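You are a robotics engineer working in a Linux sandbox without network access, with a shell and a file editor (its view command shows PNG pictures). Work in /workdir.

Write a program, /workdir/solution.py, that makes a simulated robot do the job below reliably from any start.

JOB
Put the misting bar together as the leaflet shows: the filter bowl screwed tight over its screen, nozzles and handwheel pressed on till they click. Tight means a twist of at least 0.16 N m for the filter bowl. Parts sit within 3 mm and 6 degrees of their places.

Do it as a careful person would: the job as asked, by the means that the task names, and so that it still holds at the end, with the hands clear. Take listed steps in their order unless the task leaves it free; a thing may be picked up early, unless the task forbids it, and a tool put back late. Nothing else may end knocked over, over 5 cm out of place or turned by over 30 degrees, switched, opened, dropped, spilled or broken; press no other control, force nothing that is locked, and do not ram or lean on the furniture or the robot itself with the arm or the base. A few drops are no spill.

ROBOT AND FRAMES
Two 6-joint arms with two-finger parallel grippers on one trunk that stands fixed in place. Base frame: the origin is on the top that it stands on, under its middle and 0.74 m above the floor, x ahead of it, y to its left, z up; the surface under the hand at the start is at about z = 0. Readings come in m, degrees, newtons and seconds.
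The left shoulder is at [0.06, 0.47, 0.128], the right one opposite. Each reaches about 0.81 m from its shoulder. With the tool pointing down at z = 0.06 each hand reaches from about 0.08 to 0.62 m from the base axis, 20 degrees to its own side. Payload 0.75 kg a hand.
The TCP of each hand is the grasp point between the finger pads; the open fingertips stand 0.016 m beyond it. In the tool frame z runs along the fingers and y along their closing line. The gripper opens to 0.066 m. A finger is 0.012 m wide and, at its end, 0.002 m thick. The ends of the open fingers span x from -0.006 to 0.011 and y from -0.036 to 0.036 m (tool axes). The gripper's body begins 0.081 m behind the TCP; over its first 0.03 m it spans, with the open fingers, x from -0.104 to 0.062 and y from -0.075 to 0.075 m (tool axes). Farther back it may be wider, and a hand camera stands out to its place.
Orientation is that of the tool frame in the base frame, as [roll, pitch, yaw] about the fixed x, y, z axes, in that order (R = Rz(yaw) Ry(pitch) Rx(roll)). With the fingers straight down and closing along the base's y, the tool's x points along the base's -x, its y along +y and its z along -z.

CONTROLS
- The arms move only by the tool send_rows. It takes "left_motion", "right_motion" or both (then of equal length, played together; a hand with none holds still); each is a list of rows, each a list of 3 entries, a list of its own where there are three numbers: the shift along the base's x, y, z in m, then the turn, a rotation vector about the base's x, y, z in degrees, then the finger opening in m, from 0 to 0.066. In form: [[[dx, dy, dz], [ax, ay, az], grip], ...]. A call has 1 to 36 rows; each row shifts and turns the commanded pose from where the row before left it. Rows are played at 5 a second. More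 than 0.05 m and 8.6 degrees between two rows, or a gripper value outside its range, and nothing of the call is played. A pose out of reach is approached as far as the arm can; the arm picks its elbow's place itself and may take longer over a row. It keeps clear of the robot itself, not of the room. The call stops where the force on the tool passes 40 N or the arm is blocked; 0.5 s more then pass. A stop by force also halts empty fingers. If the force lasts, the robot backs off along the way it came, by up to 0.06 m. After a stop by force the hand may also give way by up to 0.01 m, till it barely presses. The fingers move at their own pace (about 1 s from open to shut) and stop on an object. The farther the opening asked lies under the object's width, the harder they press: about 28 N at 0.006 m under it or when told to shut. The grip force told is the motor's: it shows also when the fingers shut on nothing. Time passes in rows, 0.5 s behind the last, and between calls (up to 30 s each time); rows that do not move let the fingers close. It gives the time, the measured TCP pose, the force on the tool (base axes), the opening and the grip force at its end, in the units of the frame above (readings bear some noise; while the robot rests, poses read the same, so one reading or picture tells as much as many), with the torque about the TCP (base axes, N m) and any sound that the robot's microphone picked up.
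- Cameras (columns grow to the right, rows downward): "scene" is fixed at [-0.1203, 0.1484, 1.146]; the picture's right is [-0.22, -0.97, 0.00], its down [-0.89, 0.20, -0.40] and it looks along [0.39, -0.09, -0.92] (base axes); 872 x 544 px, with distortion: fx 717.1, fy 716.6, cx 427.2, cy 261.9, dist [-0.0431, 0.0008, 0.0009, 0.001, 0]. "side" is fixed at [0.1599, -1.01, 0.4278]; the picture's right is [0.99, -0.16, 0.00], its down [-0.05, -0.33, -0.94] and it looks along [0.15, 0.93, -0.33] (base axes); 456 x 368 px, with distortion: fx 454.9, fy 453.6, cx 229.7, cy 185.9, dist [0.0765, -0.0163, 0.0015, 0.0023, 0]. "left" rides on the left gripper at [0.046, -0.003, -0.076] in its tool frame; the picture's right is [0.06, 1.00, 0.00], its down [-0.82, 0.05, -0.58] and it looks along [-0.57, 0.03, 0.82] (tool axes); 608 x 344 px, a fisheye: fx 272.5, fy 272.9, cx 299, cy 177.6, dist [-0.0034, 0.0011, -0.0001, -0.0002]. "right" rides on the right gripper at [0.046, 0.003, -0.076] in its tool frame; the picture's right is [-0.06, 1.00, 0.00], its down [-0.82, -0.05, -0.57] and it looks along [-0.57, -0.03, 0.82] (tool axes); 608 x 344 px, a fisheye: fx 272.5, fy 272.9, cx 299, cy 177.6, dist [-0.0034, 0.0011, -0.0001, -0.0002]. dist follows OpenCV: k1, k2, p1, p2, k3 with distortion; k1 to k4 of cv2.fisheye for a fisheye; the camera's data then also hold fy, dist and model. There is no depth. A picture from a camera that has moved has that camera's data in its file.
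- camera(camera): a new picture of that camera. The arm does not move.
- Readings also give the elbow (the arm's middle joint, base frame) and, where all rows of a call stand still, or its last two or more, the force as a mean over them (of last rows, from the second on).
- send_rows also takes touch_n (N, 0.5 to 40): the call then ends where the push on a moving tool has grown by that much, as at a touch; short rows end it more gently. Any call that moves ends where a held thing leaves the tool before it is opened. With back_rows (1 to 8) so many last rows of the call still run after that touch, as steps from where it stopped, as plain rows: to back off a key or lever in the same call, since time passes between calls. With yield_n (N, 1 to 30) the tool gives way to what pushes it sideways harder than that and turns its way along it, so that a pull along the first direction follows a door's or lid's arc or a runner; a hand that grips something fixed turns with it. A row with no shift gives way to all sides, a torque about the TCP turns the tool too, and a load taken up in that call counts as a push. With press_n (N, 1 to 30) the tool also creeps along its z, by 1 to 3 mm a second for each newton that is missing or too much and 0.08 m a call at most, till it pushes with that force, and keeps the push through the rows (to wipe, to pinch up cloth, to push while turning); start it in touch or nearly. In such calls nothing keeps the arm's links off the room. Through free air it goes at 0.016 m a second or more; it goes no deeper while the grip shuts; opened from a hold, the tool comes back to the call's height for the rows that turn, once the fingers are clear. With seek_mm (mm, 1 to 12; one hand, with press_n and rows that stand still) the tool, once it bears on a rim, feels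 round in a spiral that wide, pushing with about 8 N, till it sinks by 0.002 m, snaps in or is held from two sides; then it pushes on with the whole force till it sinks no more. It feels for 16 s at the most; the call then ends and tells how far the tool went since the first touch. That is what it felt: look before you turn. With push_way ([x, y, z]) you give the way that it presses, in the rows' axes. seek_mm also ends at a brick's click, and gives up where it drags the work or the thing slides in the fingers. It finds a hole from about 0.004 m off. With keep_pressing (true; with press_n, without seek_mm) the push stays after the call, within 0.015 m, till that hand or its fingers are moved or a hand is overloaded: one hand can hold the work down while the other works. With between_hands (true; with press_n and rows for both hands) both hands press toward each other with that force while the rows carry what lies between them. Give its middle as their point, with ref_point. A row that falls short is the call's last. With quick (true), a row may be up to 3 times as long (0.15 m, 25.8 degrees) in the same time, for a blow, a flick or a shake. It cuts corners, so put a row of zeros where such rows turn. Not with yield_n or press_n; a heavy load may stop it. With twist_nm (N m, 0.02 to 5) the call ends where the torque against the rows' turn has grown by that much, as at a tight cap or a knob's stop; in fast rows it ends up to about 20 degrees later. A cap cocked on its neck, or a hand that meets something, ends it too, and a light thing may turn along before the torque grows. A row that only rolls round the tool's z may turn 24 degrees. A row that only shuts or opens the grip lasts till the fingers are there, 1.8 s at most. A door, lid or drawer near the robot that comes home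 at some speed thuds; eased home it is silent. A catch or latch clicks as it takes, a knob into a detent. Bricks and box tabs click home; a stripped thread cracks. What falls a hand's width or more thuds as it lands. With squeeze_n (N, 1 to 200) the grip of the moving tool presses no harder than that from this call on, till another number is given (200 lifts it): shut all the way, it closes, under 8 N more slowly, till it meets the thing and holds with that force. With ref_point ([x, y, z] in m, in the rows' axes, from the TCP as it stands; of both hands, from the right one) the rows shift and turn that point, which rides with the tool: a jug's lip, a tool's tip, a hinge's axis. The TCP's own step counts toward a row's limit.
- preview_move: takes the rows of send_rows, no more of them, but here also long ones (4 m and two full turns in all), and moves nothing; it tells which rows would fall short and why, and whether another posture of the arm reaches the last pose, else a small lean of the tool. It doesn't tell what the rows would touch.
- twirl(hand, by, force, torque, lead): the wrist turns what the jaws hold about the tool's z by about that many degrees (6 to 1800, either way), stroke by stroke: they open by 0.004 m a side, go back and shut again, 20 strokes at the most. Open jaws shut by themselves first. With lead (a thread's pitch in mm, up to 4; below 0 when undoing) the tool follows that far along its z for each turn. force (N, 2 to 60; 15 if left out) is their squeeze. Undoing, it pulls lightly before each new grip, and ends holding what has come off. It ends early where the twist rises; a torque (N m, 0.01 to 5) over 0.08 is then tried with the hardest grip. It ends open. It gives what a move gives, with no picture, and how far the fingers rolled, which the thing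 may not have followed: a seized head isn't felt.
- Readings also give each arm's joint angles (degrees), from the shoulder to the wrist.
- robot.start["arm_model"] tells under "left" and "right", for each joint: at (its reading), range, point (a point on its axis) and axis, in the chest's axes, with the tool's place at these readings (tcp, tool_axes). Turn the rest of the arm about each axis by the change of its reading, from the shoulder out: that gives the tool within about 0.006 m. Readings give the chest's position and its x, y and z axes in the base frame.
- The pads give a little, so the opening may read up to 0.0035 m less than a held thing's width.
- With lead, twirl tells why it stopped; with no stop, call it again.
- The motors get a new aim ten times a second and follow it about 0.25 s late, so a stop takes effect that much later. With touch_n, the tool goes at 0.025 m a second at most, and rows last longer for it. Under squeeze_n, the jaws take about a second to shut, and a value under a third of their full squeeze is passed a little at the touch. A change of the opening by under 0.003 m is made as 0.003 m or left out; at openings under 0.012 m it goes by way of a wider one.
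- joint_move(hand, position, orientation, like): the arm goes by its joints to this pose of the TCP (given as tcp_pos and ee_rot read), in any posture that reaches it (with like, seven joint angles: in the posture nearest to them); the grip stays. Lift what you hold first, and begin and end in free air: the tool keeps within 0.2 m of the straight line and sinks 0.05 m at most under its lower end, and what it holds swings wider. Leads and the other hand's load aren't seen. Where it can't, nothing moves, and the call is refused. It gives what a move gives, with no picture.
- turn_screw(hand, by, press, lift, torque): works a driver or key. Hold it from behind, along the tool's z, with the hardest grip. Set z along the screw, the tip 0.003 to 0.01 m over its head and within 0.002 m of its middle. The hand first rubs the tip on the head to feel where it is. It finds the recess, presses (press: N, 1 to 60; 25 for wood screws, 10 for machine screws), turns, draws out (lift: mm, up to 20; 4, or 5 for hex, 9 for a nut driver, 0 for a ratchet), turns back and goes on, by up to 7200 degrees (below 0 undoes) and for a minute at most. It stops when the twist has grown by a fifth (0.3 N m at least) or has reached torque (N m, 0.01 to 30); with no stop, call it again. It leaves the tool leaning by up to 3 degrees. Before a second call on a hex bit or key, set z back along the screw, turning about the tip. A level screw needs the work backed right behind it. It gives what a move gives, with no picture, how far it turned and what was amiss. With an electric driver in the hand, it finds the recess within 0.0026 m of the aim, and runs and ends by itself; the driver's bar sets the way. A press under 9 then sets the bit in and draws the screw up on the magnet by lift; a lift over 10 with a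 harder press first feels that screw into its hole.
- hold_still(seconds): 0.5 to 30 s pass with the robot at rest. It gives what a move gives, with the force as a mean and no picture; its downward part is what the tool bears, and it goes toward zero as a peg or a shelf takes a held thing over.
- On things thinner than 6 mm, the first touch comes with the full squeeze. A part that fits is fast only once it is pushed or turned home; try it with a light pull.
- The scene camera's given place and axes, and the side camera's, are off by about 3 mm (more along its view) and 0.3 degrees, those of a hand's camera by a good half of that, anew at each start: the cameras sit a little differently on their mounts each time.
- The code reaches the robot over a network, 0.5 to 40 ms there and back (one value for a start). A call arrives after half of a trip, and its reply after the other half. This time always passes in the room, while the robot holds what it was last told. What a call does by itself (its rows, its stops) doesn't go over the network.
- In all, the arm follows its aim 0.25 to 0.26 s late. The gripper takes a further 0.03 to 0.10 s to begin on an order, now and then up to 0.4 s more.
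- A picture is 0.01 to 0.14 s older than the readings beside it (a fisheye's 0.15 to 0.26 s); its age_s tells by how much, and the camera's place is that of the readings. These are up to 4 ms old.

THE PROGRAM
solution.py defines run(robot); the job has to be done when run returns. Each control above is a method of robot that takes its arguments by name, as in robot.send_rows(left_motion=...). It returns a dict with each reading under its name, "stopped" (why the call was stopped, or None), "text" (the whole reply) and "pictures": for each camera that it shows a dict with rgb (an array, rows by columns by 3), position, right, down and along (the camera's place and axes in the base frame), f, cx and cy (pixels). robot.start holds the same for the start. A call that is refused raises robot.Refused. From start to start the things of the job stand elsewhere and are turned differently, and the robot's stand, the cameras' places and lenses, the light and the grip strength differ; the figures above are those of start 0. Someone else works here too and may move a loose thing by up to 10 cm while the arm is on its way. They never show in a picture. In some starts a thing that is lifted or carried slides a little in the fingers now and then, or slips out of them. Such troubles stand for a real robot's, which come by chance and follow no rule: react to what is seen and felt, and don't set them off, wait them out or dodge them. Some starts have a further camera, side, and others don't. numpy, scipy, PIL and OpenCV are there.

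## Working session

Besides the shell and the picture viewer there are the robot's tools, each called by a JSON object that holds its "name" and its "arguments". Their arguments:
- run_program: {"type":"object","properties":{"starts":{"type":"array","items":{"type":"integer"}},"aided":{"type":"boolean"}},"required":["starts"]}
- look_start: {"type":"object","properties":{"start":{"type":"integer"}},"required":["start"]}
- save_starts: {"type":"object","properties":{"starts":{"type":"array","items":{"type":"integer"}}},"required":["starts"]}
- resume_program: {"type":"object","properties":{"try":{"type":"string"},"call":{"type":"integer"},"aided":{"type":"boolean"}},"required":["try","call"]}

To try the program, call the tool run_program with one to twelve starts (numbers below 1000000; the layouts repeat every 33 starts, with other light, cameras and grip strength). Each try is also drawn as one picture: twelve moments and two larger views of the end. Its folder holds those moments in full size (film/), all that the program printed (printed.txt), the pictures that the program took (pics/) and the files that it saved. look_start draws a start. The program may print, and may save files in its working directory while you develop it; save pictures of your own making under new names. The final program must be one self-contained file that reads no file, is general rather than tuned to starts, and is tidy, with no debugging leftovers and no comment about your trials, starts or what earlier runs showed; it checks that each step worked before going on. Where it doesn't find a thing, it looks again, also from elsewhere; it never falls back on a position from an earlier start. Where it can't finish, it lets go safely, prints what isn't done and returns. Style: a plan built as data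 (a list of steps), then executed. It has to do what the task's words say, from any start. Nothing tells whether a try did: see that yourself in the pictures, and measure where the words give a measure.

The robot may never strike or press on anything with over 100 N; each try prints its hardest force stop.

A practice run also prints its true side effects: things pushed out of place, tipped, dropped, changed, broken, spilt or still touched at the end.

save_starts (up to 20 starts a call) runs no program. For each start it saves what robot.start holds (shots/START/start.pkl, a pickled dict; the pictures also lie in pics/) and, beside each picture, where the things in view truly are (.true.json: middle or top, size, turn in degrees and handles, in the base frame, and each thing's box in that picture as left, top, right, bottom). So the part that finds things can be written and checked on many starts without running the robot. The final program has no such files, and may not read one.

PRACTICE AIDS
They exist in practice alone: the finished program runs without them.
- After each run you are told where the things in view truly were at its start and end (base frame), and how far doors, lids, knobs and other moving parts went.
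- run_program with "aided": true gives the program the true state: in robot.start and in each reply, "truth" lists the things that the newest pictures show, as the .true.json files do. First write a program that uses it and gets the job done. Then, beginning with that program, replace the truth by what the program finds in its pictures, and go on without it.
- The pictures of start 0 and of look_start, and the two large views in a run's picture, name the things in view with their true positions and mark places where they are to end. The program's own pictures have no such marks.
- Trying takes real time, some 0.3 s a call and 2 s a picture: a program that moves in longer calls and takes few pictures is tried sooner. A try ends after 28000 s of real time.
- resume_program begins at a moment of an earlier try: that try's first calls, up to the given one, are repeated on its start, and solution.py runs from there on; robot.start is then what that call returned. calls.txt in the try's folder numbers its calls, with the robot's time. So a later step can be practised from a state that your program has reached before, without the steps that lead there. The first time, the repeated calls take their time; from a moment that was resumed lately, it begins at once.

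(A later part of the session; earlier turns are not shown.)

```bash
cd /workdir/dev && cat rig.py kinds.py marks.py log.py wrap.py
```

```text
from world import *
from log import *

HANDS = ("left", "right")


class Trouble(Exception):
    """A step did not go as meant."""


class Gauge:
    """A Kalman filter for the joints' zero errors, the cameras' mounts and the pipe's place."""

    SLOT = {"left": 0, "right": 12, "scene": 24, "pipe": 30}

    def __init__(self, start, chains):
        self.chains, self.x = chains, np.zeros(36)
        self.mounts = {name: inv(chain.tool(chain.read(start, name))) @ View(start["pictures"][name]).given
                       for name, chain in chains.items()}
        arm = [np.diag(np.radians([1, 0.7, 1, 2.5, 2.5, 2.5]) ** 2), doubt_about([0, 0, 0], 0.25, 0.002)]
        self.cov = block_diag(*arm, *arm, doubt_about([0, 0, 0], 0.35, 0.004), np.zeros((6, 6)))
        self.pipe_guess = None

    def share(self, name, x, skip=0):
        first = self.SLOT[name] + skip
        return (self.x if x is None else x)[first:first + 6]

    def offsets(self, name, x=None):
        return self.share(name, x)

    def mount(self, name, x=None):
        return self.mounts[name] @ nudge(self.share(name, x, 6))

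    def pipe(self, x=None):
        return self.pipe_guess @ nudge(self.share("pipe", x))

    def camera(self, view, x=None):
        if view.name == "scene":
            return view.given @ nudge(self.share("scene", x))
        chain = self.chains[view.name]
        return chain.tool(view.read + self.offsets(view.name, x)) @ self.mount(view.name, x)

    def loosen_pipe(self, angle, shift, guess=None):
        """Allow for the pipe having turned (degrees) and slid (m) on the table, or begin anew from a guess."""
        if guess is not None:
            self.pipe_guess, self.x[30:], self.cov[30:], self.cov[:, 30:] = guess, 0, 0, 0
        self.cov[30:, 30:] += np.diag(np.array([1e-4, 1e-4, np.radians(angle), shift, shift, 1e-5]) ** 2)

    def slope(self, predict, origin, x):
        v = gap(origin, predict(x))
        return v, np.stack([gap(origin, predict(x + d)) - v for d in np.eye(36) * 1e-6], 1) / 1e-6

    def sight(self, view, solids, predict, blur, least, **how):
        """Fit solids to a picture where predict(x) expects them, and learn from the fit if it scores enough."""
        prior = predict(self.x)
        H = self.slope(predict, prior, self.x)[1]
        fit = locate(view, solids, prior, 2 * H @ self.cov @ H.T + 4 * blur, **how)
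        if fit.score >= least:
            soften = np.linalg.inv(np.eye(6) + fit.info @ blur)
            info, pull, x = soften @ fit.info, soften @ fit.pull, self.x
            for _ in range(2):
                v, H = self.slope(predict, fit.T, x)
                cov = np.linalg.solve(np.eye(36) + self.cov @ H.T @ info @ H, self.cov)
                x = self.x + cov @ H.T @ (pull - info @ (v + H @ (self.x - x)))
            self.x, self.cov = x, (cov + cov.T) / 2
        return fit


def between(A, B, shares):
    """Poses on the straight way from A to B."""
    w = rotvec(B[:3, :3] @ A[:3, :3].T)
    return np.array([pose(turn(w * s) @ A[:3, :3], A[:3, 3] + (B[:3, 3] - A[:3, 3]) * s) for s in shares])


class Arm:
    """Moves one arm to true postures, allowing for its joints' zero errors, give and friction."""

    GIVE = np.radians([0.2, 0.185, 0.17, 0.7, 0.8, 0.6])
    FRICTION = np.radians([0.24, 0.05, 0.15, 0.1, 0.12, 0.28])
    LOAD_FRICTION = np.radians([0, 0.11, 0.1, 0, 0, 0])
    WIDEST = 0.066

    def __init__(self, robot, name, gauge):
        self.robot, self.name, self.gauge, self.chain = robot, name, gauge, gauge.chains[name]
        self.side, self.trim, self.push = np.zeros(6), np.zeros(6), np.zeros(3)
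        self.grip, self.clicks, self.other, self.held = self.WIDEST, 0, None, None
        self.note(robot.start)
        self.lose_aim()

    @property
    def q(self):
        return self.read + self.gauge.offsets(self.name)

    @property
    def tool(self):
        return self.chain.tool(self.q)

    @property
    def goal(self):
        return self.wanted + self.gauge.offsets(self.name)

    @property
    def target(self):
        return self.chain.tool(self.goal)

    def note(self, reply):
        self.reply, self.read = reply, self.chain.read(reply, self.name)
        self.opening = reply[self.name + "_opening"]
        self.clicks += any(line.startswith("heard") and ("snap" in line or "click" in line)
                           for line in reply["text"].splitlines())
        said(self)  #dbg

    def lose_aim(self):
        """After a stop the commanded pose is known only roughly, till regain_aim sets it afresh."""
        self.aim, self.wanted, self.aim_known = self.chain.tool(self.read), self.read, False
        self.trim, self.push = np.zeros(6), np.zeros(3)

    def regain_aim(self):
        if not self.aim_known:
            self.side, self.trim = np.zeros(6), np.zeros(6)
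            q = self.commands(self.read[None], self.side, np.zeros((1, 3)))[0]
            T = self.chain.tool(q)
            try:
                self.note(self.robot.joint_move(
                    hand=self.name, position=T[:3, 3].tolist(), like=np.degrees(np.insert(q, 2, 0)).tolist(),
                    orientation=Rotation.from_matrix(T[:3, :3]).as_euler("xyz", degrees=True).tolist()))
            except self.robot.Refused:
                return
            self.aim, self.wanted, self.aim_known = T, self.read, True
            self.check(self.reply["stopped"])

    def check(self, stopped):
        """A stop sets the commanded poses of both arms to the measured ones."""
        if stopped:
            self.other.read = self.other.chain.read(self.reply, self.other.name)
            self.lose_aim()
            self.other.lose_aim()
            raise Trouble(stopped)

    def commands(self, reads, sides, pushes):
        """The joint aims that bring the readings there while the tool pushes with these forces."""
        points, axes, T = self.chain.forward(reads)
        load = self.chain.weight(reads) - np.einsum("nji,ni->nj", np.cross(axes, T[:, None, :3, 3] - points), pushes)
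        return reads - self.GIVE * load + sides * (self.FRICTION + self.LOAD_FRICTION * np.abs(load)) + self.trim

    def send(self, aims, rest=0, **how):
        """Play rows through these commanded poses, then so many rows at rest. Rows count to a tenth of a millimetre."""
        rows = []
        for T in aims:
            v = gap(self.aim, T)
            for left in range(1 + int(max(np.linalg.norm(v[3:]) / 0.049, np.linalg.norm(v[:3]) / 0.148)), 0, -1):
                shift = np.round((T[:3, 3] - self.aim[:3, 3]) / left, 4)
                w = np.round(np.degrees(rotvec(T[:3, :3] @ self.aim[:3, :3].T)) / left, 2)
                rows.append([shift.tolist(), w.tolist(), self.grip])
                self.aim = pose(turn(np.radians(w)) @ self.aim[:3, :3], self.aim[:3, 3] + shift)
        rows += [[[0, 0, 0], [0, 0, 0], self.grip]] * rest
        for first in range(0, len(rows), 36):
            try:
                self.note(self.robot.send_rows(**{self.name + "_motion": rows[first:first + 36]}, **how))
            except self.robot.Refused as refusal:
                self.check(str(refusal))
            self.check(self.reply["stopped"])

    def follow(self, Q, push=(0, 0, 0), rest=2, **how):
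        """Go through true postures, one a row, while the tool's push changes evenly to the one given."""
        reads, sides = Q - self.gauge.offsets(self.name), []
        for step in np.diff(np.vstack([self.wanted, reads]), axis=0):
            self.side = np.where(np.abs(step) > 3e-4, np.sign(step), self.side)
            sides.append(self.side)
        pushes = np.linspace(self.push, push, len(Q) + 1)[1:]
        self.wanted, self.push = reads[-1], pushes[-1]
        self.send(self.chain.forward(self.commands(reads, np.array(sides), pushes))[2], rest, **how)

    def roll(self, degrees, step=8.0, **how):
        """Turn the wrist about the tool's z, keeping the push."""
        change = np.eye(6)[5] * self.chain.sense * np.radians(degrees)
        shares = np.linspace(0, 1, 2 + int(abs(degrees) / step))[1:, None]
        self.follow(self.goal + change * shares, self.push, **how)

    def swing(self, q, rest=2):
        """Go evenly in all joints, easing in and out."""
        start = self.goal
        rows = 2 + int(np.linalg.norm((q - start) * [14, 14, 13, 9, 10, 9]))
        self.trim = self.trim * 0.7 ** (rows - 2)
        share = np.linspace(0, 1, rows + 1)[1:, None]
        self.follow(start + (q - start) * (share - 0.1 * np.sin(2 * np.pi * share)), rest=rest)

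    def slide(self, T, step=0.012, push=(0, 0, 0), rest=2):
        """Take the tool along a straight line, by at most so much a row."""
        start = self.target
        v = gap(start, T)
        rows = 1 + int(max(np.linalg.norm(v[3:]) / step, np.linalg.norm(v[:3]) * 0.2 / step,
                           np.linalg.norm(push - self.push) / 5))
        Q, room = self.chain.inverse(between(start, T, np.linspace(0, 1, rows + 1)[1:]))
        if room.min() < -0.1 or np.abs(np.diff(np.vstack([self.goal, Q]), axis=0)).max() > 0.8:
            raise Trouble("the way leaves the arm's reach")
        self.follow(Q, push, rest)

    def miss(self, point):
        """How far a point of the tool (in its frame) lies from where it is wanted."""
        return apply(self.tool, point) - apply(self.target, point)

    def settle(self, point, way=-UP, near=0.9 * MM):
        """Bring that point of the tool onto its line of approach. The joints stick in small moves, so each try backs
        off and comes in again."""
        T = self.target
        for _ in range(5):
            miss = self.miss(point)
            if np.linalg.norm(miss - 0.6 * way * (miss @ way)) < near:
                break
            change = -0.6 * np.linalg.pinv(self.chain.jacobian(self.q), 0.02)[:, 3:] @ miss
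            self.trim = self.trim + change
            if abs(change[0]) > 3e-4:
                self.side = np.r_[np.sign(change[0]), self.side[1:]]
            self.follow(self.chain.inverse([pose(p=-way * back * MM) @ T for back in (6, 12, 12, 6, 0)])[0])

    def fingers_to(self, opening, **how):
        self.grip = float(np.clip(opening, 0, self.WIDEST))
        self.send([], rest=2, **how)
from world import *


class Sort:
    """A sort of thing that can be looked for: its solids, the colours that tell it, the point that the first of them
    centres on, how far it reaches from there, and the poses that it may rest in with that point over the origin."""

    def __init__(self, name, solids, colours, middle, reach, rests):
        self.name, self.solids, self.colours = name, solids, colours
        self.middle, self.reach, self.rests, self.propped = np.array(middle) * MM, reach * MM, rests, []


def headings(middle, count, span=2 * np.pi):
    return [about_z(span * k / count) @ at(-middle[0], -middle[1]) for k in range(count)]


BOARD = Sort("parts board", [block([-110, -100, 0], [110, 100, 8], WOOD, rim=True)], [WOOD], [0, 0, 8], 150,
             headings([0, 0], 24, np.pi))
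LEAFLET = Sort("leaflet", [Hull([(-99, -211, 3), (-99, 211, 3), (54, 211, 268), (54, -211, 268), (96, 170, 0),
                                 (96, -170, 0)], WHITE, [(0, 1), (1, 2), (2, 3), (3, 0)])], [WHITE], [-22, 0, 135], 270,
               [about_z(a) @ at(22) for a in np.radians(range(-48, 49, 8))])


Grip = namedtuple("Grip", "height width slants depth by_ends", defaults=[11, False])


class Kind(Sort):
    """A sort of part, turned about its z. In mm from its foot: the profile and its creases, rods (radius, from, to)
    that cover it, and its grips. It may rest at the given tilts, most likely at the first, or be propped up at others."""

    def __init__(self, name, colour, profile, creases, bulk, grips, tilts, propped=()):
        self.profile, self.creases, self.bulk, self.grips = profile, creases, bulk, grips
        body, = solids = self.solids_at(np.eye(4))
        self.length, self.radius = body.z.max(), body.r.max()
        super().__init__(name, solids, [colour], UP * self.length / 2 / MM, np.hypot(self.length / 2, self.radius) / MM, [])
        self.skin = np.vstack([apply(T, np.c_[body.r, 0 * body.r, body.z]) for T in headings([0, 0], 16)])
        self.rests, self.propped = ([T for tilt in some for T in self.resting(tilt)] for some in (tilts, propped))

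    def resting(self, tilt):
        """Poses on the table at this tilt, headed all ways."""
        R = turn([0, np.radians(tilt), 0])
        rest = pose(R, [-R[0] @ self.middle, 0, -(self.skin @ R[2]).min()])
        return [T @ rest for T in headings([0, 0], 18 if tilt % 180 else 1)]

    def solids_at(self, T):
        return [Lathe(self.profile, T, self.creases)]

    def rods(self, T):
        return [rod(radius, z0, z1, T) for radius, z0, z1 in self.bulk]

    def balls(self, T):
        balls = [(0, 0, z, radius) for radius, z0, z1 in self.bulk
                 for z in np.linspace(z0 + radius / 2, z1 - radius / 2, 1 + int((z1 - z0) / radius))]
        return carried(T[None], np.array(balls) * MM)[0]


def plain(colour, *points):
    return [(r, z, colour) for r, z in points]


WHEEL = Kind("handwheel", RED,
             plain(RED, (0, 12), (4.5, 12), (4.5, 0), (10.6, 0), (10.6, 15.3), (19.3, 15.3), (19.3, 24.7), (0, 27)),
             [2, 3, 5, 6], [(11, 0, 16), (20, 15, 27)], [Grip(20.5, 39, (0, 90)), Grip(6, 21, (150, 180))], (0, 180, 60, 90))
SCREEN = Kind("filter screen", BLUE,
              [(8.6, 9, BLUE), (8.6, 0, BLUE), (12.5, 0, BLUE), (12.5, 9, BLUE), (12, 9, MESH), (12, 27.7, BLUE),
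               (12.5, 27.7, BLUE), (12.5, 30.7, BLUE), (12, 30.7, MESH), (12, 49.4, BLUE), (12.5, 49.4, BLUE),
               (12.5, 58, BLUE), (8.6, 58, BLUE), (8.6, 49.4, MESH), (8.6, 9, NONE)],
              [1, 2, 3, 6, 7, 10, 11, 12, 13], [(13, 0, 58)], [Grip(53, 25, (0, 110), 13)], (0, 90))
BOWL = Kind("filter bowl", BLUE,
            [(0, 14, CLEAR), (18, 14, BLUE), (18, 0, BLUE), (21.7, 0, BLUE), (21.7, 13.4, BLUE), (20.4, 13.4, CLEAR),
             (20.4, 60.5, CLEAR), (18, 63, CLEAR), (0, 63, NONE)],
            [2, 3, 4, 6], [(22, 0, 63)], [Grip(36, 41, (0, 110)), Grip(6, 43, (150, 180))], (0, 180, 91))
RISER = Kind("riser", BLACK,
             plain(BLACK, (0, 0), (3.5, 0), (5.7, 5), (5.7, 26), (8.3, 26), (8.3, 33), (5.8, 33), (5.8, 78), (4.9, 78),
                   (4.9, 86), (2.8, 90), (0, 90)),
             [1, 2, 4, 5, 7, 10], [(6, 0, 90), (8.5, 26, 33)], [Grip(45, 11.6, (0, 110))], (0, 93), (85, 100))
NOZZLE = Kind("nozzle", ORANGE,
              plain(ORANGE, (0, 12), (5, 12), (5, 2), (6.4, 0), (9.9, 0), (9.9, 15.1), (2.7, 21.3), (2.7, 26),
                    (6.9, 29.5), (6.9, 30), (0, 30)),
              [3, 4, 5, 9], [(10, 0, 17), (7, 17, 30)], [Grip(8.5, 20, (0, 135)), Grip(15, 30, (90, 90), by_ends=True)],
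              (90, 0, 180), (79, 112))
KINDS = (WHEEL, SCREEN, BOWL, RISER, NOZZLE)
CUP = [Lathe(plain(WOOD, (11, 0), (11, 16), (6.5, 16), (6.5, 0)), creases=[])]


class Part:
    """A part and its pose: in the base frame while loose, in the tool's while held, in the pipe's once fitted."""

    def __init__(self, kind, T, score=1.0):
        self.kind, self.T, self.score, self.grip, self.marks = kind, T, score, kind.grips[0], None

    @property
    def middle(self):
        return apply(self.T, self.kind.middle)

    @property
    def upright(self):
        return self.T[2, 2] > 0.9
from see import *


def thin_edges(view):
    """The picture's edges, one pixel wide, and the direction across each pixel's strongest change of colour."""
    gx, gy = slopes(view, 0.8)
    channel = (gx * gx + gy * gy).argmax(2)[..., None]
    gx, gy = (np.take_along_axis(g, channel, 2)[..., 0] for g in (gx, gy))
    return cv2.Canny(np.int16(gx * 1000), np.int16(gy * 1000), 60, 120, L2gradient=True) > 0, np.arctan2(gy, gx)


def pivoted(slides):
    """Poses in the tool's frame that turn about the pads' middle and shift along them; a row is (turn, x, z)."""
    T = np.tile(np.eye(4), (len(slides), 1, 1))
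    T[:, :3, :3] = spin([0, 1, 0], slides[:, 0])
    T[:, :3, 3] = PAD - T[:, :3, :3] @ PAD + np.insert(slides[:, 1:], 1, 0, axis=1)
    return T


class Marks:
    """The edges of a held part, at the pose T in the hand, as they showed right after the grasp. Later pictures tell
    by them whether it has slid between the pads."""

    SPREAD = np.array([np.radians(10), 4 * MM, 4 * MM])

    def __init__(self, view, mount, kind, T):
        self.mount, self.T, self.slide = mount, T, np.zeros((1, 3))
        seen = inv(mount) @ T
        eye = inv(seen)[:3, 3]
        P, D = kind.solids[0].edges(eye, 0.3 * MM)
        visible = kind.solids[0].hit(eye, unit(P - eye))[0] > np.linalg.norm(P - eye, axis=1) - MM
        X, ahead = apply(seen, P[visible]), apply(seen, (P + D * 1e-4)[visible])
        uv = view.project(X)
        along = unit(view.project(ahead) - uv)
        edges, across = thin_edges(view)
        pixels, across = np.argwhere(edges)[:, ::-1], across[edges]
        apart = np.linalg.norm(pixels[:, None] - uv, axis=2) + 5 * np.abs(np.c_[np.cos(across), np.sin(across)] @ along.T)
        near = apart.min(1) < 4.5
        depth = np.linalg.norm(X[apart[near].argmin(1)], axis=1, keepdims=True)
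        self.points = apply(mount, view.rays(pixels[near]) * depth)
        self.bins = np.round(across[near] / np.pi * 8).astype(int) % 8
        self.weights = 0.3 + np.abs(np.sin(across[near]))

    def follow(self, view):
        """The part's pose as a picture shows it, or None if the marks are neither where they were nor elsewhere."""
        if len(self.points) < 40:
            return self.T
        edges, across = thin_edges(view)
        maps = [cv2.distanceTransform(np.uint8(~edges | (np.abs(np.sin(across - k * np.pi / 8)) > 0.4)), cv2.DIST_L2, 5)
                for k in range(8)]
        maps = np.vstack(np.pad(maps, ((0, 0), (1, 1), (1, 1)), constant_values=99))

        def agreement(Z, blur, skip=1):
            T = inv(self.mount) @ pivoted(Z * self.SPREAD)
            uv = view.project(np.einsum("nij,kj->nki", T[:, :3, :3], self.points[::skip]) + T[:, None, :3, 3])
            uv = np.clip(uv + 1, 0, [view.w + 1, view.h + 1]) + np.outer(self.bins[::skip], [0, view.h + 2])
            fits = np.exp(-0.5 * (sample(maps, uv) / blur) ** 2)
            return fits @ self.weights[::skip] / self.weights[::skip].sum() - 0.008 * (Z ** 2).sum(1)

        rng, skip = np.random.default_rng(0), 1 + len(self.points) // 120
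        Z = rng.standard_normal((6000, 3)) * 1.2
        for blur, step in ((4, 0.25), (3, 0.15), (2, 0.08), (1.5, 0.05), (1.2, 0.03), (1.2, 0.015)):
            best = Z[np.argsort(-agreement(Z, blur, skip))[:40]]
            strides = best[rng.integers(40, size=800)] - best[rng.integers(40, size=800)]
            Z = np.vstack([best, np.repeat(best, 20, 0) + 0.4 * strides + rng.standard_normal((800, 3)) * step])
        still, scores = agreement(self.slide, 1.2)[0], agreement(Z, 1.2)
        self.told = (len(self.points), still, scores.max(), Z[scores.argmax()] * self.SPREAD * [57.3, 1e3, 1e3])  #dbg
        if scores.max() > max(still + 0.15, 0.42):
            self.slide = Z[[scores.argmax()]]
        elif still < 0.25:
            return None
        return pivoted(self.slide * self.SPREAD)[0] @ self.T
from core import *
import pickle, traceback, time, os
np.set_printoptions(linewidth=200,suppress=True,precision=2)
OUT=None; TRACE=[]; LOG=[]; T0=time.time(); NOW=[0]; TRUTH=[[]]
def say(*a):
    global OUT
    if OUT is None: OUT=open('out.txt','w')
    print('%4d'%NOW[0],*[round(float(x),2) if isinstance(x,(float,np.floating)) else x for x in a],file=OUT,flush=True)
def said(arm):
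    r=arm.reply; NOW[0]=r['time_s']
    for l in r['text'].split('\n'):
        if l.startswith('heard') or 'short' in l or 'clear' in l: say('   ',l[:250])
def mm(v): return v*np.repeat([57.3,1000],3)
def st(arm,tag=''):
    r=arm.reply; n=arm.name
    say('   ',tag,'miss',arm.miss([0,0,.012])*1000,'F',np.array(r.get(n+'_mean force',r[n+'_ft_force'])),'open %.1f'%(arm.opening*1000),r[n+'_grasp_force'])
def keep(tag,view,b,*things):
    LOG.append(dict(tag=tag,t=NOW[0],name=view.name,pic=dict(rgb=cv2.imencode('.png',view.rgb)[1],f=view.f[0],fy=view.f[1],cx=view.c[0],cy=view.c[1],dist=view.dist[:5],model='fisheye' if view.fisheye else '',right=view.given[:3,0],down=view.given[:3,1],along=view.given[:3,2],position=view.given[:3,3]),
        cam=b.gauge.camera(view),mount=b.gauge.mount(view.name) if view.name!='scene' else None,pipe=None if b.gauge.pipe_guess is None else b.gauge.pipe(),opening={a.name:a.opening for a in b.arms},free=cv2.imencode('.png',view.free.astype('uint8'))[1],grey=b.greys[view.name],
        boards=list(b.boards),things=[(k.name,T.copy()) for k,T in things]))
    return '#%d'%(len(LOG)-1)
def dump(): pickle.dump(LOG,open('log.pkl','wb'))
def where(part): return '%s %s tilt %.0f head %.0f sc %.2f'%(part.kind.name[-6:],(part.middle*1000).round(1),np.degrees(np.arccos(np.clip(part.T[2,2],-1,1))),np.degrees(np.arctan2(part.T[1,2],part.T[0,2])),part.score)
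_run=run
def run(robot):
    try: _run(robot)
    except Exception: say(traceback.format_exc()); print(traceback.format_exc()[-600:])
    say('END real %d s'%(time.time()-T0)); dump()
```

```bash
cd /workdir/dev && cat see.py world.py shapes.py show.py t_ref2.py
```

```text
from kinds import *
from log import *

TOP = np.array([[-0.125, -0.55], [0.67, 0.65]])
NEAR = 0.14
HUES = {RED: (2, 16, 0.42, 9), ORANGE: (37, 17, 0.39, 9), BRASS: (67, 14, 0.4, 9), BLUE: (-118, 28, 0.17, 9),
        WOOD: (44, 24, 0.16, 0.39)}


def on_table(X):
    return ((X[..., :2] > TOP[0]) & (X[..., :2] < TOP[1])).all(-1)


def ramp(x, width):
    return np.clip(0.5 + x / width, 0, 1)


def shifted(T, shift):
    return pose(p=shift) @ T


def grow(mask, cells):
    return cv2.dilate(mask.astype(np.uint8), cv2.getStructuringElement(cv2.MORPH_ELLIPSE, (2 * cells + 1,) * 2)) > 0


def pixel_rays(view):
    """Rays through every third pixel, in the camera's frame."""
    if not hasattr(view, "coarse"):
        view.coarse = view.rays(np.stack(np.meshgrid(np.arange(1, view.w + 1, 3), np.arange(1, view.h + 1, 3)), -1))
    return view.coarse


def hide(view, solids=(), T=np.eye(4), balls=np.zeros((0, 4))):
    """Leave out of the picture what lies behind these solids and balls, whose frame is T in the camera's."""
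    rays, eye = pixel_rays(view), inv(T)[:3, 3]
    D, way = rays.reshape(-1, 3) @ T[:3, :3], balls[:, :3] - eye
    hidden = np.isfinite(cast(solids, eye, D)[0])
    hidden |= (D @ way.T > np.sqrt(np.maximum((way ** 2).sum(1) - balls[:, 3] ** 2, 0))).any(1)
    view.free[grow(np.kron(hidden.reshape(rays.shape[:2]), np.ones((3, 3))), 3)[:view.h, :view.w]] = 0
    view.slopes.clear()


def hide_fingers(view, hulls):
    """The same for the fingers, given in the camera's frame, with a narrow margin."""
    for hull in hulls:
        a, b = (hull.corners[i] for i in np.triu_indices(len(hull.corners), 1))
        X = np.vstack([a + (b - a) * t for t in np.linspace(0, 1, 5)])
        outline = cv2.convexHull(view.project(X[X[:, 2] > 0]).round().astype(np.int32))
        cv2.fillConvexPoly(view.free, outline, 0)
        cv2.polylines(view.free, [outline], True, 0, 4)
    view.slopes.clear()


def table_grey(view):
    """The colour in which a camera shows the grey table top."""
    D, eye = pixel_rays(view) @ view.given[:3, :3].T, view.given[:3, 3]
    seen = on_table(eye + D * eye[2] / np.maximum(-D[..., 2:], 1e-6))
    rgb = cv2.resize(view.img, seen.shape[::-1], interpolation=cv2.INTER_AREA)[seen]
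    tints = (rgb + 1) / (rgb.mean(1, keepdims=True) + 1)
    grey = np.median(tints, 0)
    for _ in range(3):
        grey = np.median(tints[np.argsort(np.abs(tints - grey).sum(1))[:len(tints) // 2]], 0)
    return grey


class Chart:
    """A picture, taken from the pose C, laid flat on the table between two corners."""

    def __init__(self, view, C, lo, hi, cell):
        x, y = (np.arange(a, b, cell) for a, b in zip(lo, hi))
        self.X = np.stack(np.meshgrid(x, y, [0.008], indexing="ij"), -1)[:, :, 0]
        self.view, self.eye, self.cell, self.maps = view, C[:3, 3], cell, {}
        self.uv = view.project(apply(inv(C), self.X))
        self.feat, self.known = sample(view.feat, self.uv), sample(view.free, self.uv) > 0.9

    def likeness(self, colour):
        """How much each cell looks like a colour, from 0 to 1. Small things count by how they stand out."""
        if colour not in self.maps:
            light, a, b = np.moveaxis(self.feat, 2, 0)
            strength, square = np.hypot(a, b), np.ones((25, 25), np.uint8)
            if colour == BLACK:
                around = cv2.morphologyEx(light * self.known, cv2.MORPH_CLOSE, square)
                like = ramp(around - light - 0.36, 0.3) * ramp(0.27 - strength, 0.1)
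            elif colour == WHITE:
                like = ramp(light - self.view.white + 0.17, 0.12) * ramp(0.2 - strength, 0.1)
            else:
                hue, spread, least, most = HUES[colour]
                off = np.abs(wrap(np.arctan2(b, a) - np.radians(hue)))
                like = ramp(spread - np.degrees(off), 10) * ramp(np.minimum(strength - least, most - strength), 0.1)
            if colour in (ORANGE, BLUE):
                tint, share = ((a + b) * np.exp(light - self.view.level), 0.36) if colour == ORANGE else (-a - b, 0.55)
                excess = cv2.morphologyEx(tint, cv2.MORPH_TOPHAT, square)
                core = cv2.blur(like * self.known * (excess > 0.25), (3, 3)) > 0.5
                peak = cv2.dilate(excess * core, np.ones((15, 15), np.uint8))
                like = ramp(excess / np.maximum(peak, 0.25) - share, 0.3) * (peak > 0)
            self.maps[colour] = np.float32(like * self.known * (on_table(self.X) | (colour == WHITE)))
        return self.maps[colour]

    def paint(self, solids, T, cells):
        """The colours that solids at the pose T would give to these cells."""
        X = self.X[cells]
        D = unit(X.reshape(-1, 3) - self.eye) @ T[:3, :3]
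        return cast(solids, apply(inv(T), self.eye), D)[1].reshape(X.shape[:-1])

    def match(self, sort, solids, T, slack):
        """Slide a thing across the chart by up to so many cells: how well its colours then agree, and its pose."""
        painted = self.paint(solids, T, np.s_[slack:-slack, slack:-slack])
        total = np.zeros((2 * slack + 1,) * 2)
        for colour in sort.colours:
            inside = painted == colour
            around = grow(inside, 6) & ~np.isin(painted, (CLEAR, MESH))
            hit, near = (cv2.matchTemplate(self.likeness(colour), np.float32(m), cv2.TM_CCORR) for m in (inside, around))
            shown = cv2.matchTemplate(np.float32(self.known), np.float32(inside), cv2.TM_CCORR)
            total += 2 * hit / (0.8 * shown + 0.2 * inside.sum() + near + 1) / len(sort.colours)
        step = (np.array(np.unravel_index(total.argmax(), total.shape)) - slack) * self.cell
        nearer = 1 - apply(T, sort.middle)[2] / self.eye[2]
        return total.max(), pose(p=np.r_[step * nearer, 0]) @ T


def cup_round(sort, T):
    """A riser stands only in a cup."""
    return CUP if sort is RISER and T[2, 2] > 0.9 else []


def promising(trials):
    """The best few of some (score, sort, pose) and the best at each other tilt, unless they score far worse."""
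    trials = sorted(trials, key=lambda trial: -trial[0])
    tilts = [(sort, round(T[2, 2], 2)) for _, sort, T in trials]
    return [trial for i, trial in enumerate(trials) if (i < 4 or tilts[i] not in tilts[:i]) and trial[0] > trials[0][0] - 0.2]


class Finder:
    """Looks for things in a picture taken from the pose C; floor gives the height of what they rest on."""

    def __init__(self, view, C, floor):
        self.view, self.C, self.eye, self.floor = view, C, C[:3, 3], floor

    def find(self, sorts, most, least=0.4, near=None):
        """Up to so many things of these sorts, which share their first colour, as (score, sort, pose), best first."""
        cell = max(1.5 * MM, min(sort.reach for sort in sorts) / 50)
        lo, hi = TOP + [[0], [0.3 * (sorts[0] is LEAFLET)]] if near is None else (near[:2] - NEAR, near[:2] + NEAR)
        chart = Chart(self.view, self.C, lo, hi, cell)
        like, found = chart.likeness(sorts[0].colours[0]), []
        width = 0.06 if sorts[0] in (LEAFLET, BOARD) else 0.005
        for _ in range(2 * most + 2):
            density = cv2.GaussianBlur(like, (0, 0), width / cell)
            peak = np.unravel_index(density.argmax(), like.shape)
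            if density[peak] < 0.1:
                break
            seed = chart.X[peak]
            score, sort, T = self.examine(sorts, seed, cell)
            like = like * (np.linalg.norm(chart.X - seed, axis=2) > 2.5 * width)
            if score > least:
                like = like * ~grow(chart.paint(sort.solids, T, np.s_[:]) != NONE, 3)
                found.append((score, sort, T))
        found.sort(key=lambda f: -f[0])
        middles = [apply(T, sort.middle) for _, sort, T in found]
        return [f for i, f in enumerate(found)
                if all(np.linalg.norm(middles[i] - other) > 0.012 for other in middles[:i])][:most]

    def shows(self, point, near=None):
        """Whether a point is in view, and near enough to another to have been searched."""
        inside = near is None or np.abs(point - near)[:2].max() < NEAR - 0.03
        return inside and sample(self.view.free, self.view.project(apply(inv(self.C), point[None])))[0] > 0.5

    def cloth(self):
        """Rods over whatever large pale thing lies on the table."""
        chart = Chart(self.view, self.C, *TOP, 0.005)
        pale = cv2.blur(chart.likeness(WHITE), (7, 7)) > 0.5
        X = chart.X[::4, ::4][pale[::4, ::4]]
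        X = X + (self.eye - X) * 0.03 / self.eye[2]
        return [rod(12, -30, 20, pose(p=x)) for x in X] if len(X) < 150 else []

    def settled(self, sort, T):
        """The pose moved along the line of sight till the thing rests on the floor."""
        if not isinstance(sort, Kind):
            return T
        sight = apply(T, sort.middle) - self.eye
        for _ in range(2):
            X = apply(T, sort.skin)
            T = shifted(T, sight / sight[2] * ((0.008 if cup_round(sort, T) else self.floor(X)) - X[:, 2]).max())
        return T

    def uneven(self, sort, point):
        """Whether an edge of the floor runs under or beside a part at that point."""
        return np.ptp(self.floor(point + np.array([about_z(a)[:3, 0] for a in range(7)]) * (sort.reach + 0.004))) > 0.002

    def doubt(self, sort, T, shift=0.003, swing=8.0):
        """The covariance of a resting thing's pose: wide where the floor under it is uneven."""
        if not isinstance(sort, Kind):
            return doubt_about(sort.middle, [0.01, 0.01, swing / 2], [2 * shift, 2 * shift, 1e-5])
        uneven, lying = self.uneven(sort, apply(T, sort.middle)), abs(T[2, 2]) < 0.9
        tilt, rise = (9, 0.004) if uneven and not cup_round(sort, T) else (0.5 + 2 * lying, 0.0007)
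        return doubt_about(sort.middle, [tilt, tilt, swing if lying else 0.01], [shift, shift, rise], T[:3, :3].T)

    def follow(self, sort, T, cov, others=None, **how):
        """Fit a thing's edges near a pose: the score and the pose."""
        others = cup_round(sort, T) if others is None else others
        fit = locate(self.view, sort.solids, inv(self.C) @ T, cov, up=T[2, :3], others=others, **how)
        return fit.score, self.C @ fit.T

    def examine(self, sorts, seed, cell):
        """The sort and pose that best explain the colour round a point of the table."""
        sight, trials = (seed - self.eye) / (seed - self.eye)[2], []
        for sort in sorts:
            top = min(max(apply(T, sort.middle)[2] for T in sort.rests) + sort.reach, 0.7 * self.eye[2])
            stretch = np.linalg.norm(sight) / (1 - 0.7 * top / self.eye[2])
            slack = int(min(sort.reach * stretch * 0.9 / cell, 30))
            half = min(sort.reach * stretch, 100 * cell) + (slack + 6) * cell
            chart = Chart(self.view, self.C, seed[:2] - half, seed[:2] + half, cell)

            def match(T):
                score, T = chart.match(sort, sort.solids + cup_round(sort, T), self.settled(sort, T), slack)
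                return score - min(0.4 * (T[2, 2] - sort.rests[0][2, 2]) ** 2, 0.1), sort, T

            rests = sort.rests + (sort.propped if self.uneven(sort, seed) else [])
            rough = [match(shifted(T, (seed + sight * (apply(T, sort.middle)[2] - seed[2])) * [1, 1, 0])) for T in rests]
            trials += [match(T) for _, _, T in promising(rough)]
        results = []
        for colour_score, sort, T in promising(trials):
            T = self.settled(sort, T)
            edge_score, T = self.follow(sort, T, self.doubt(sort, T), tries=1, draws=400)
            results.append(((colour_score + edge_score) / 2, sort, T))
            TRACE.append((sort.name, round(T[2, 2], 1), round(colour_score, 2), round(edge_score, 2)))  #dbg
        return max(results, key=lambda r: r[0])
from shapes import *
from kin import *


class Prism:
    """An obstacle: a box between two corners (mm) in some frame, grown sideways by a radius."""

    def __init__(self, lo, hi, frame=np.eye(4), radius=0.0):
        lo, hi = np.array(lo) * MM, np.array(hi) * MM
        centre = frame @ pose(p=(lo + hi) / 2)
        self.back, self.half, self.radius = inv(centre), (hi - lo) / 2, radius * MM
        reach = np.abs(centre[:3, :3]) @ (self.half + [self.radius, self.radius, 0])
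        self.lo, self.hi = centre[:3, 3] - reach, centre[:3, 3] + reach

    def distance(self, X):
        x, y, z = (np.abs(apply(self.back, X)) - self.half).T
        flat = np.hypot(np.maximum(x, 0), np.maximum(y, 0)) + np.minimum(np.maximum(x, y), 0) - self.radius
        return np.hypot(np.maximum(flat, 0), np.maximum(z, 0)) + np.minimum(np.maximum(flat, z), 0)


def rod(radius, z0, z1, frame):
    return Prism([0, 0, z0], [0, 0, z1], frame, radius)


def clearance(balls, obstacles, enough=0.03):
    """The least distance of each row of balls (x, y, z, radius) from the obstacles."""
    flat = balls.reshape(-1, 4)
    lo, hi = (flat[:, :3] - flat[:, 3:] - enough).T.copy(), (flat[:, :3] + flat[:, 3:] + enough).T.copy()
    least = np.full(len(flat), enough)
    for thing in obstacles:
        near = np.flatnonzero(((lo < thing.hi[:, None]) & (hi > thing.lo[:, None])).all(0))
        if len(near):
            least[near] = np.minimum(least[near], thing.distance(flat[near, :3]) - flat[near, 3])
    return least.reshape(balls.shape[:-1]).min(-1)


def hand_balls(opening):
    """Balls that cover the gripper, with a margin that grows away from the fingertips."""
    balls = [(x, y, -98, 25) for x in (-14, 10) for y in (-57, -28, 0, 28, 57)]
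    balls += [(-86, 0, -112, 38), (-55, 0, -120, 33), (50, 0, -86, 20), (35, 0, -105, 24), (0, 0, -130, 47),
              (0, 0, -165, 47)]
    for side in (-1, 1):
        balls += [(x, side * (opening / 2 / MM + 13.5), z, 15) for x in (-19, -1, 16) for z in (-44, -60, -76)]
        for z in (16.3, 11, 4, -4, -13, -23, -34):
            k = (16.3 - z) / 51
            balls += [(x, side * (opening / 2 / MM + y), z, 1.5 + 3 * k)
                      for x in np.linspace(-1.8 - 18.3 * k, 8 + 10.1 * k, 3 + (k > 0.5)) for y in (5 * k, 2 + 22 * k)]
    return np.array(balls) * MM


def carried(T, balls):
    """The balls as they lie in each of the frames T."""
    centres = np.einsum("nij,kj->nki", T[:, :3, :3], balls[:, :3]) + T[:, None, :3, 3]
    return np.concatenate([centres, np.broadcast_to(balls[:, 3:], centres.shape[:2] + (1,))], 2)


def arm_balls(chain, Q, tool_balls):
    """Balls that cover the arm in each posture: the upper arm's five first, then forearm and tool."""
    points, axes, T = chain.forward(Q)
    shoulder, elbow, wrist = points[:, 1], points[:, 2], points[:, 4]
    corner = elbow - np.sin(chain.crook) * np.cross(axes[:, 1], elbow - shoulder)
    links = [(shoulder, corner, t, 0.055) for t in (0.4, 0.55, 0.7, 0.85, 1)]
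    links += [(elbow, wrist, t, 0.05 if t < 0.8 else 0.06) for t in np.linspace(0, 1, 8)]
    balls = np.stack([np.c_[a + (b - a) * t, np.full(len(T), r)] for a, b, t, r in links], 1)
    return np.concatenate([balls, carried(T, tool_balls)], 1)


TABLE = Prism([-2000, -2000, -500], [2000, 2000, 0])
FIXTURES = [Prism([-2000, 645, 0], [2000, 900, 2000]), rod(62, 0, 25, at()), rod(32, 0, 1100, at())]


def stand(chain):
    """The foot and the shoulder housing of an arm."""
    foot = pose(p=chain.shoulder * [1, 1, 0])
    return [rod(105, 0, 14, foot), rod(68, 0, 160, foot), Prism([-170, -55, 0], [0, 55, 75], foot)]


def route(start, goal, waypoints, is_free):
    """The shortest chain of postures from start to goal by way of the waypoints whose every leg is free, or None."""
    nodes = np.vstack([start, goal, waypoints])
    cost = np.linalg.norm((nodes[:, None] - nodes) * [1, 1, 0.8, 0.4, 0.5, 0.3], axis=2) + 0.15
    checked = set()
    for _ in range(150):
        before = dijkstra(cost, indices=0, return_predecessors=True)[1]
        if before[1] < 0:
            break
        path = [1]
        while path[0]:
            path.insert(0, before[path[0]])
        for a, b in zip(path, path[1:]):
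            if (a, b) not in checked and not is_free(nodes[a], nodes[b]):
                cost[a, b] = cost[b, a] = np.inf
                break
            checked.add((a, b))
        else:
            return nodes[path]
    return None
from track import *


def at(x=0.0, y=0.0, z=0.0):
    return pose(p=np.array([x, y, z]) * MM)


def about_z(angle):
    return pose(turn([0, 0, angle]))


def fingers(opening, frame=np.eye(4)):
    """The two fingers, each a wedge on a knuckle, in the tool's frame."""
    wedge = [(8, -0.1, 16.3), (-1.8, -0.1, 16.3), (8, 2, 16.3), (-1.8, 2, 16.3),
             (18.1, 24.2, -34.7), (18.1, 4.9, -34.7), (-20.1, 4.9, -34.7), (-20.1, 22.2, -34.7)]
    knuckle = [(x, y, z) for x, z in ((17, -35), (26, -42), (27, -49), (23, -57), (21, -79), (-31, -79), (-20, -35))
               for y in (3, 24)]
    return [Hull([(x, side * (y + opening / 2 / MM), z) for x, y, z in corners], BLACK, lines, frame)
            for side in (-1, 1) for corners, lines in ((wedge, [(0, 1), (2, 4), (1, 6)]), (knuckle, []))]


PAD = np.array([3, 0, 11]) * MM
STEM, HEAD, SOCKETS = -124.2, -62.2, (-0.5, 47.5, 95.5, 143.5)


def pipe_solids():
    """The pipe on its plate; x runs from the hose barb to the end cap."""
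    along = pose(turn([0, np.pi / 2, 0]), [0, 0, 29.8 * MM])
    solids = [
        block([-167.7, -44.3, 0], [182.5, 44.3, 8.4], GREY, rim=True),
        Lathe([(0, -181.7, BRASS), (6.8, -181.7, BRASS), (6.8, -151.7, BRASS), (10.6, -151.7, BRASS),
               (10.6, -142.4, WHITE), (12.6, -142.4, WHITE), (12.6, 165.2, WHITE), (16, 165.2, WHITE),
               (16, 179.3, WHITE), (0, 179.3, NONE)], along),
        Lathe([(15.8, 9.9, BRASS), (15.8, 49.8, BRASS), (8.85, 54.2, BRASS), (8.85, 66, BRASS), (3.7, 66, BRASS),
               (3.7, 73.7, BRASS), (2.1, 80, BRASS), (0, 80, NONE)], at(STEM)),
        Lathe([(22.7, 9.8, BLACK), (22.7, 55.5, BLACK), (17.2, 55.5, BLACK), (17.2, 67.3, BLACK), (13.2, 67.3, BLACK),
               (13.2, 54, BLACK), (0, 54, NONE)], at(HEAD), [0, 1, 3, 4])]
    for x in SOCKETS:
        solids.append(Lathe([(11, 29.8, WHITE), (11, 70.4, WHITE), (7.4, 70.4, WHITE), (5.9, 69.4, HOLE),
                             (5.9, 50, HOLE), (0, 50, NONE)], at(x), [1, 3]))
        solids.append(Lathe([(0, x - 16, WHITE), (15.4, x - 16, WHITE), (15.4, x + 16, WHITE), (0, x + 16, NONE)], along))
    return solids + [block([x - 5.1, side * 10.7, 8.4], [x + 5.1, side * 16.5, 35.1], BLACK, rim=True)
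                     for x in (24.3, 120.4) for side in (-1, 1)]


PIPE = pipe_solids()
from job import *
import sys,glob
K={k.name:k for k in KINDS}
def unlog(d):
    p=dict(d['pic']); p['rgb']=cv2.imdecode(p['rgb'],1); v=prepare(View(p),d['grey']); v.name=d['name']; v.free=cv2.imdecode(d['free'],0).astype('float32'); return v
def logof(r): return pickle.load(open(sorted(glob.glob('/workdir/runs/%s*'%r))[0]+'/log.pkl','rb'))
def draw(d,s=1.3,things=None,crop=None):
    v=unlog(d); im=(255*(v.rgb[:,:,::-1]/255.)**.75); im[v.free==0]=im[v.free==0]*.6+np.array([60,0,60])*.4
    im=cv2.resize(im.astype('uint8'),None,fx=s,fy=s,interpolation=cv2.INTER_CUBIC); B=inv(d['cam']); things=d['things'] if things is None else things
    L=[(K[n].solids,T,(0,255,0)) for n,T in things]+[(BOARD.solids,T,(255,255,0)) for T in d['boards']]+([(PIPE,d['pipe'],(0,255,255))] if d['pipe'] is not None else [])
    for S,T,c in L:
        try: e=Outline(v,S,B@T,pitch=4)
        except Exception: continue
        for u,w in (v.project(apply(B@T,e.P))+.5)*s-.5: cv2.circle(im,(int(round(u)),int(round(w))),1 if s>2 else 0,c,-1)
    if crop:
        u,w=(v.project(apply(B@things[0][1],K[things[0][0]].middle))*s).astype(int); im=np.pad(im,((900,900),(900,900),(0,0)))[w+900-crop:w+900+crop,u+900-crop:u+900+crop].copy()
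    return im
def sheet(ims,n,name='/workdir/dev/a.png'):
    h,w=max(i.shape[0] for i in ims),max(i.shape[1] for i in ims); ims=[np.pad(i,((0,h-i.shape[0]),(0,w-i.shape[1]),(0,0))) for i in ims]
    while len(ims)%n: ims.append(ims[0]*0)
    cv2.imwrite(name,np.vstack([np.hstack(ims[k:k+n]) for k in range(0,len(ims),n)]))
if __name__=='__main__':
    L=logof(sys.argv[1]); crop=int(sys.argv[3]) if len(sys.argv)>3 else None; ims=[]
    for i in map(int,sys.argv[2].split(',')):
        im=draw(L[i],2.5 if crop else 1.28 if L[i]['name']!='scene' else .89,crop=crop); cv2.putText(im,'%d %s'%(i,L[i]['tag']),(4,18),0,.6,(0,255,255),2); ims.append(im)
    sheet(ims,min(len(ims),1560//(2*crop) if crop else 2))
from t_marks import *
import re
def fit(d,T,ang,sh,reaches):
    v=mk(d); back=inv(T); k=K[d['things'][0][0]]; tool=d['cam']@inv(d['mount'])
    cov=doubt_about(apply(back,PAD),ang,np.array(sh)*MM,back[:3,:3])
    f=refine(v,k.solids,inv(d['mount'])@T,inv(d['mount'])@T,cov,reaches=reaches,up=(tool@T)[2,:3],others=fingers(d['opening'][v.name],back))
    T2=d['mount']@f.T; g=mm(gap(pose(p=PAD),T2@back@pose(p=PAD))); return f.score,g[1],(T2[:3,3]-T[:3,3])@np.cross([0,1,0],T[:3,2])*1000
for r in sorted(glob.glob('/workdir/runs/%s*'%sys.argv[1])):
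    L=pickle.load(open(r+'/log.pkl','rb')); txt=open(r+'/out.txt').read()
    for i,d in enumerate(L):
        if d['tag']!='ref' or sys.argv[2] not in d['things'][0][0] or L[i+1]['tag']!='held': continue
        line=[l for l in txt.split('\n') if l.endswith('#%d'%i)][0]; sc=float(line.split()[2]); g=np.array(re.search(r'\[(.*)\]',line).group(1).split(),float)
        T=inhand(d)
        if sc>.45: T=inv(pose(p=PAD)@nudge(g/np.repeat([57.3,1000],3))@pose(p=-PAD))@T
        G=inv(T); out=[]
        for e in (d,L[i+1]):
            out+=[fit(e,T,[.5,1.5,1],[.7,.3,.7],(3,2,2)),fit(e,T,[.5,3,1],[1.2,.3,1.5],(6,4,3,2,2))]
        o=np.array(out)
        if np.ptp(o[:,2])>float(sys.argv[3]): print(r[-7:],i,'sl%4.0f'%np.degrees(np.arctan2(-G[2,0],-G[2,2])),' | '.join('%.2f %4.1f° %4.1f'%x for x in out))
```

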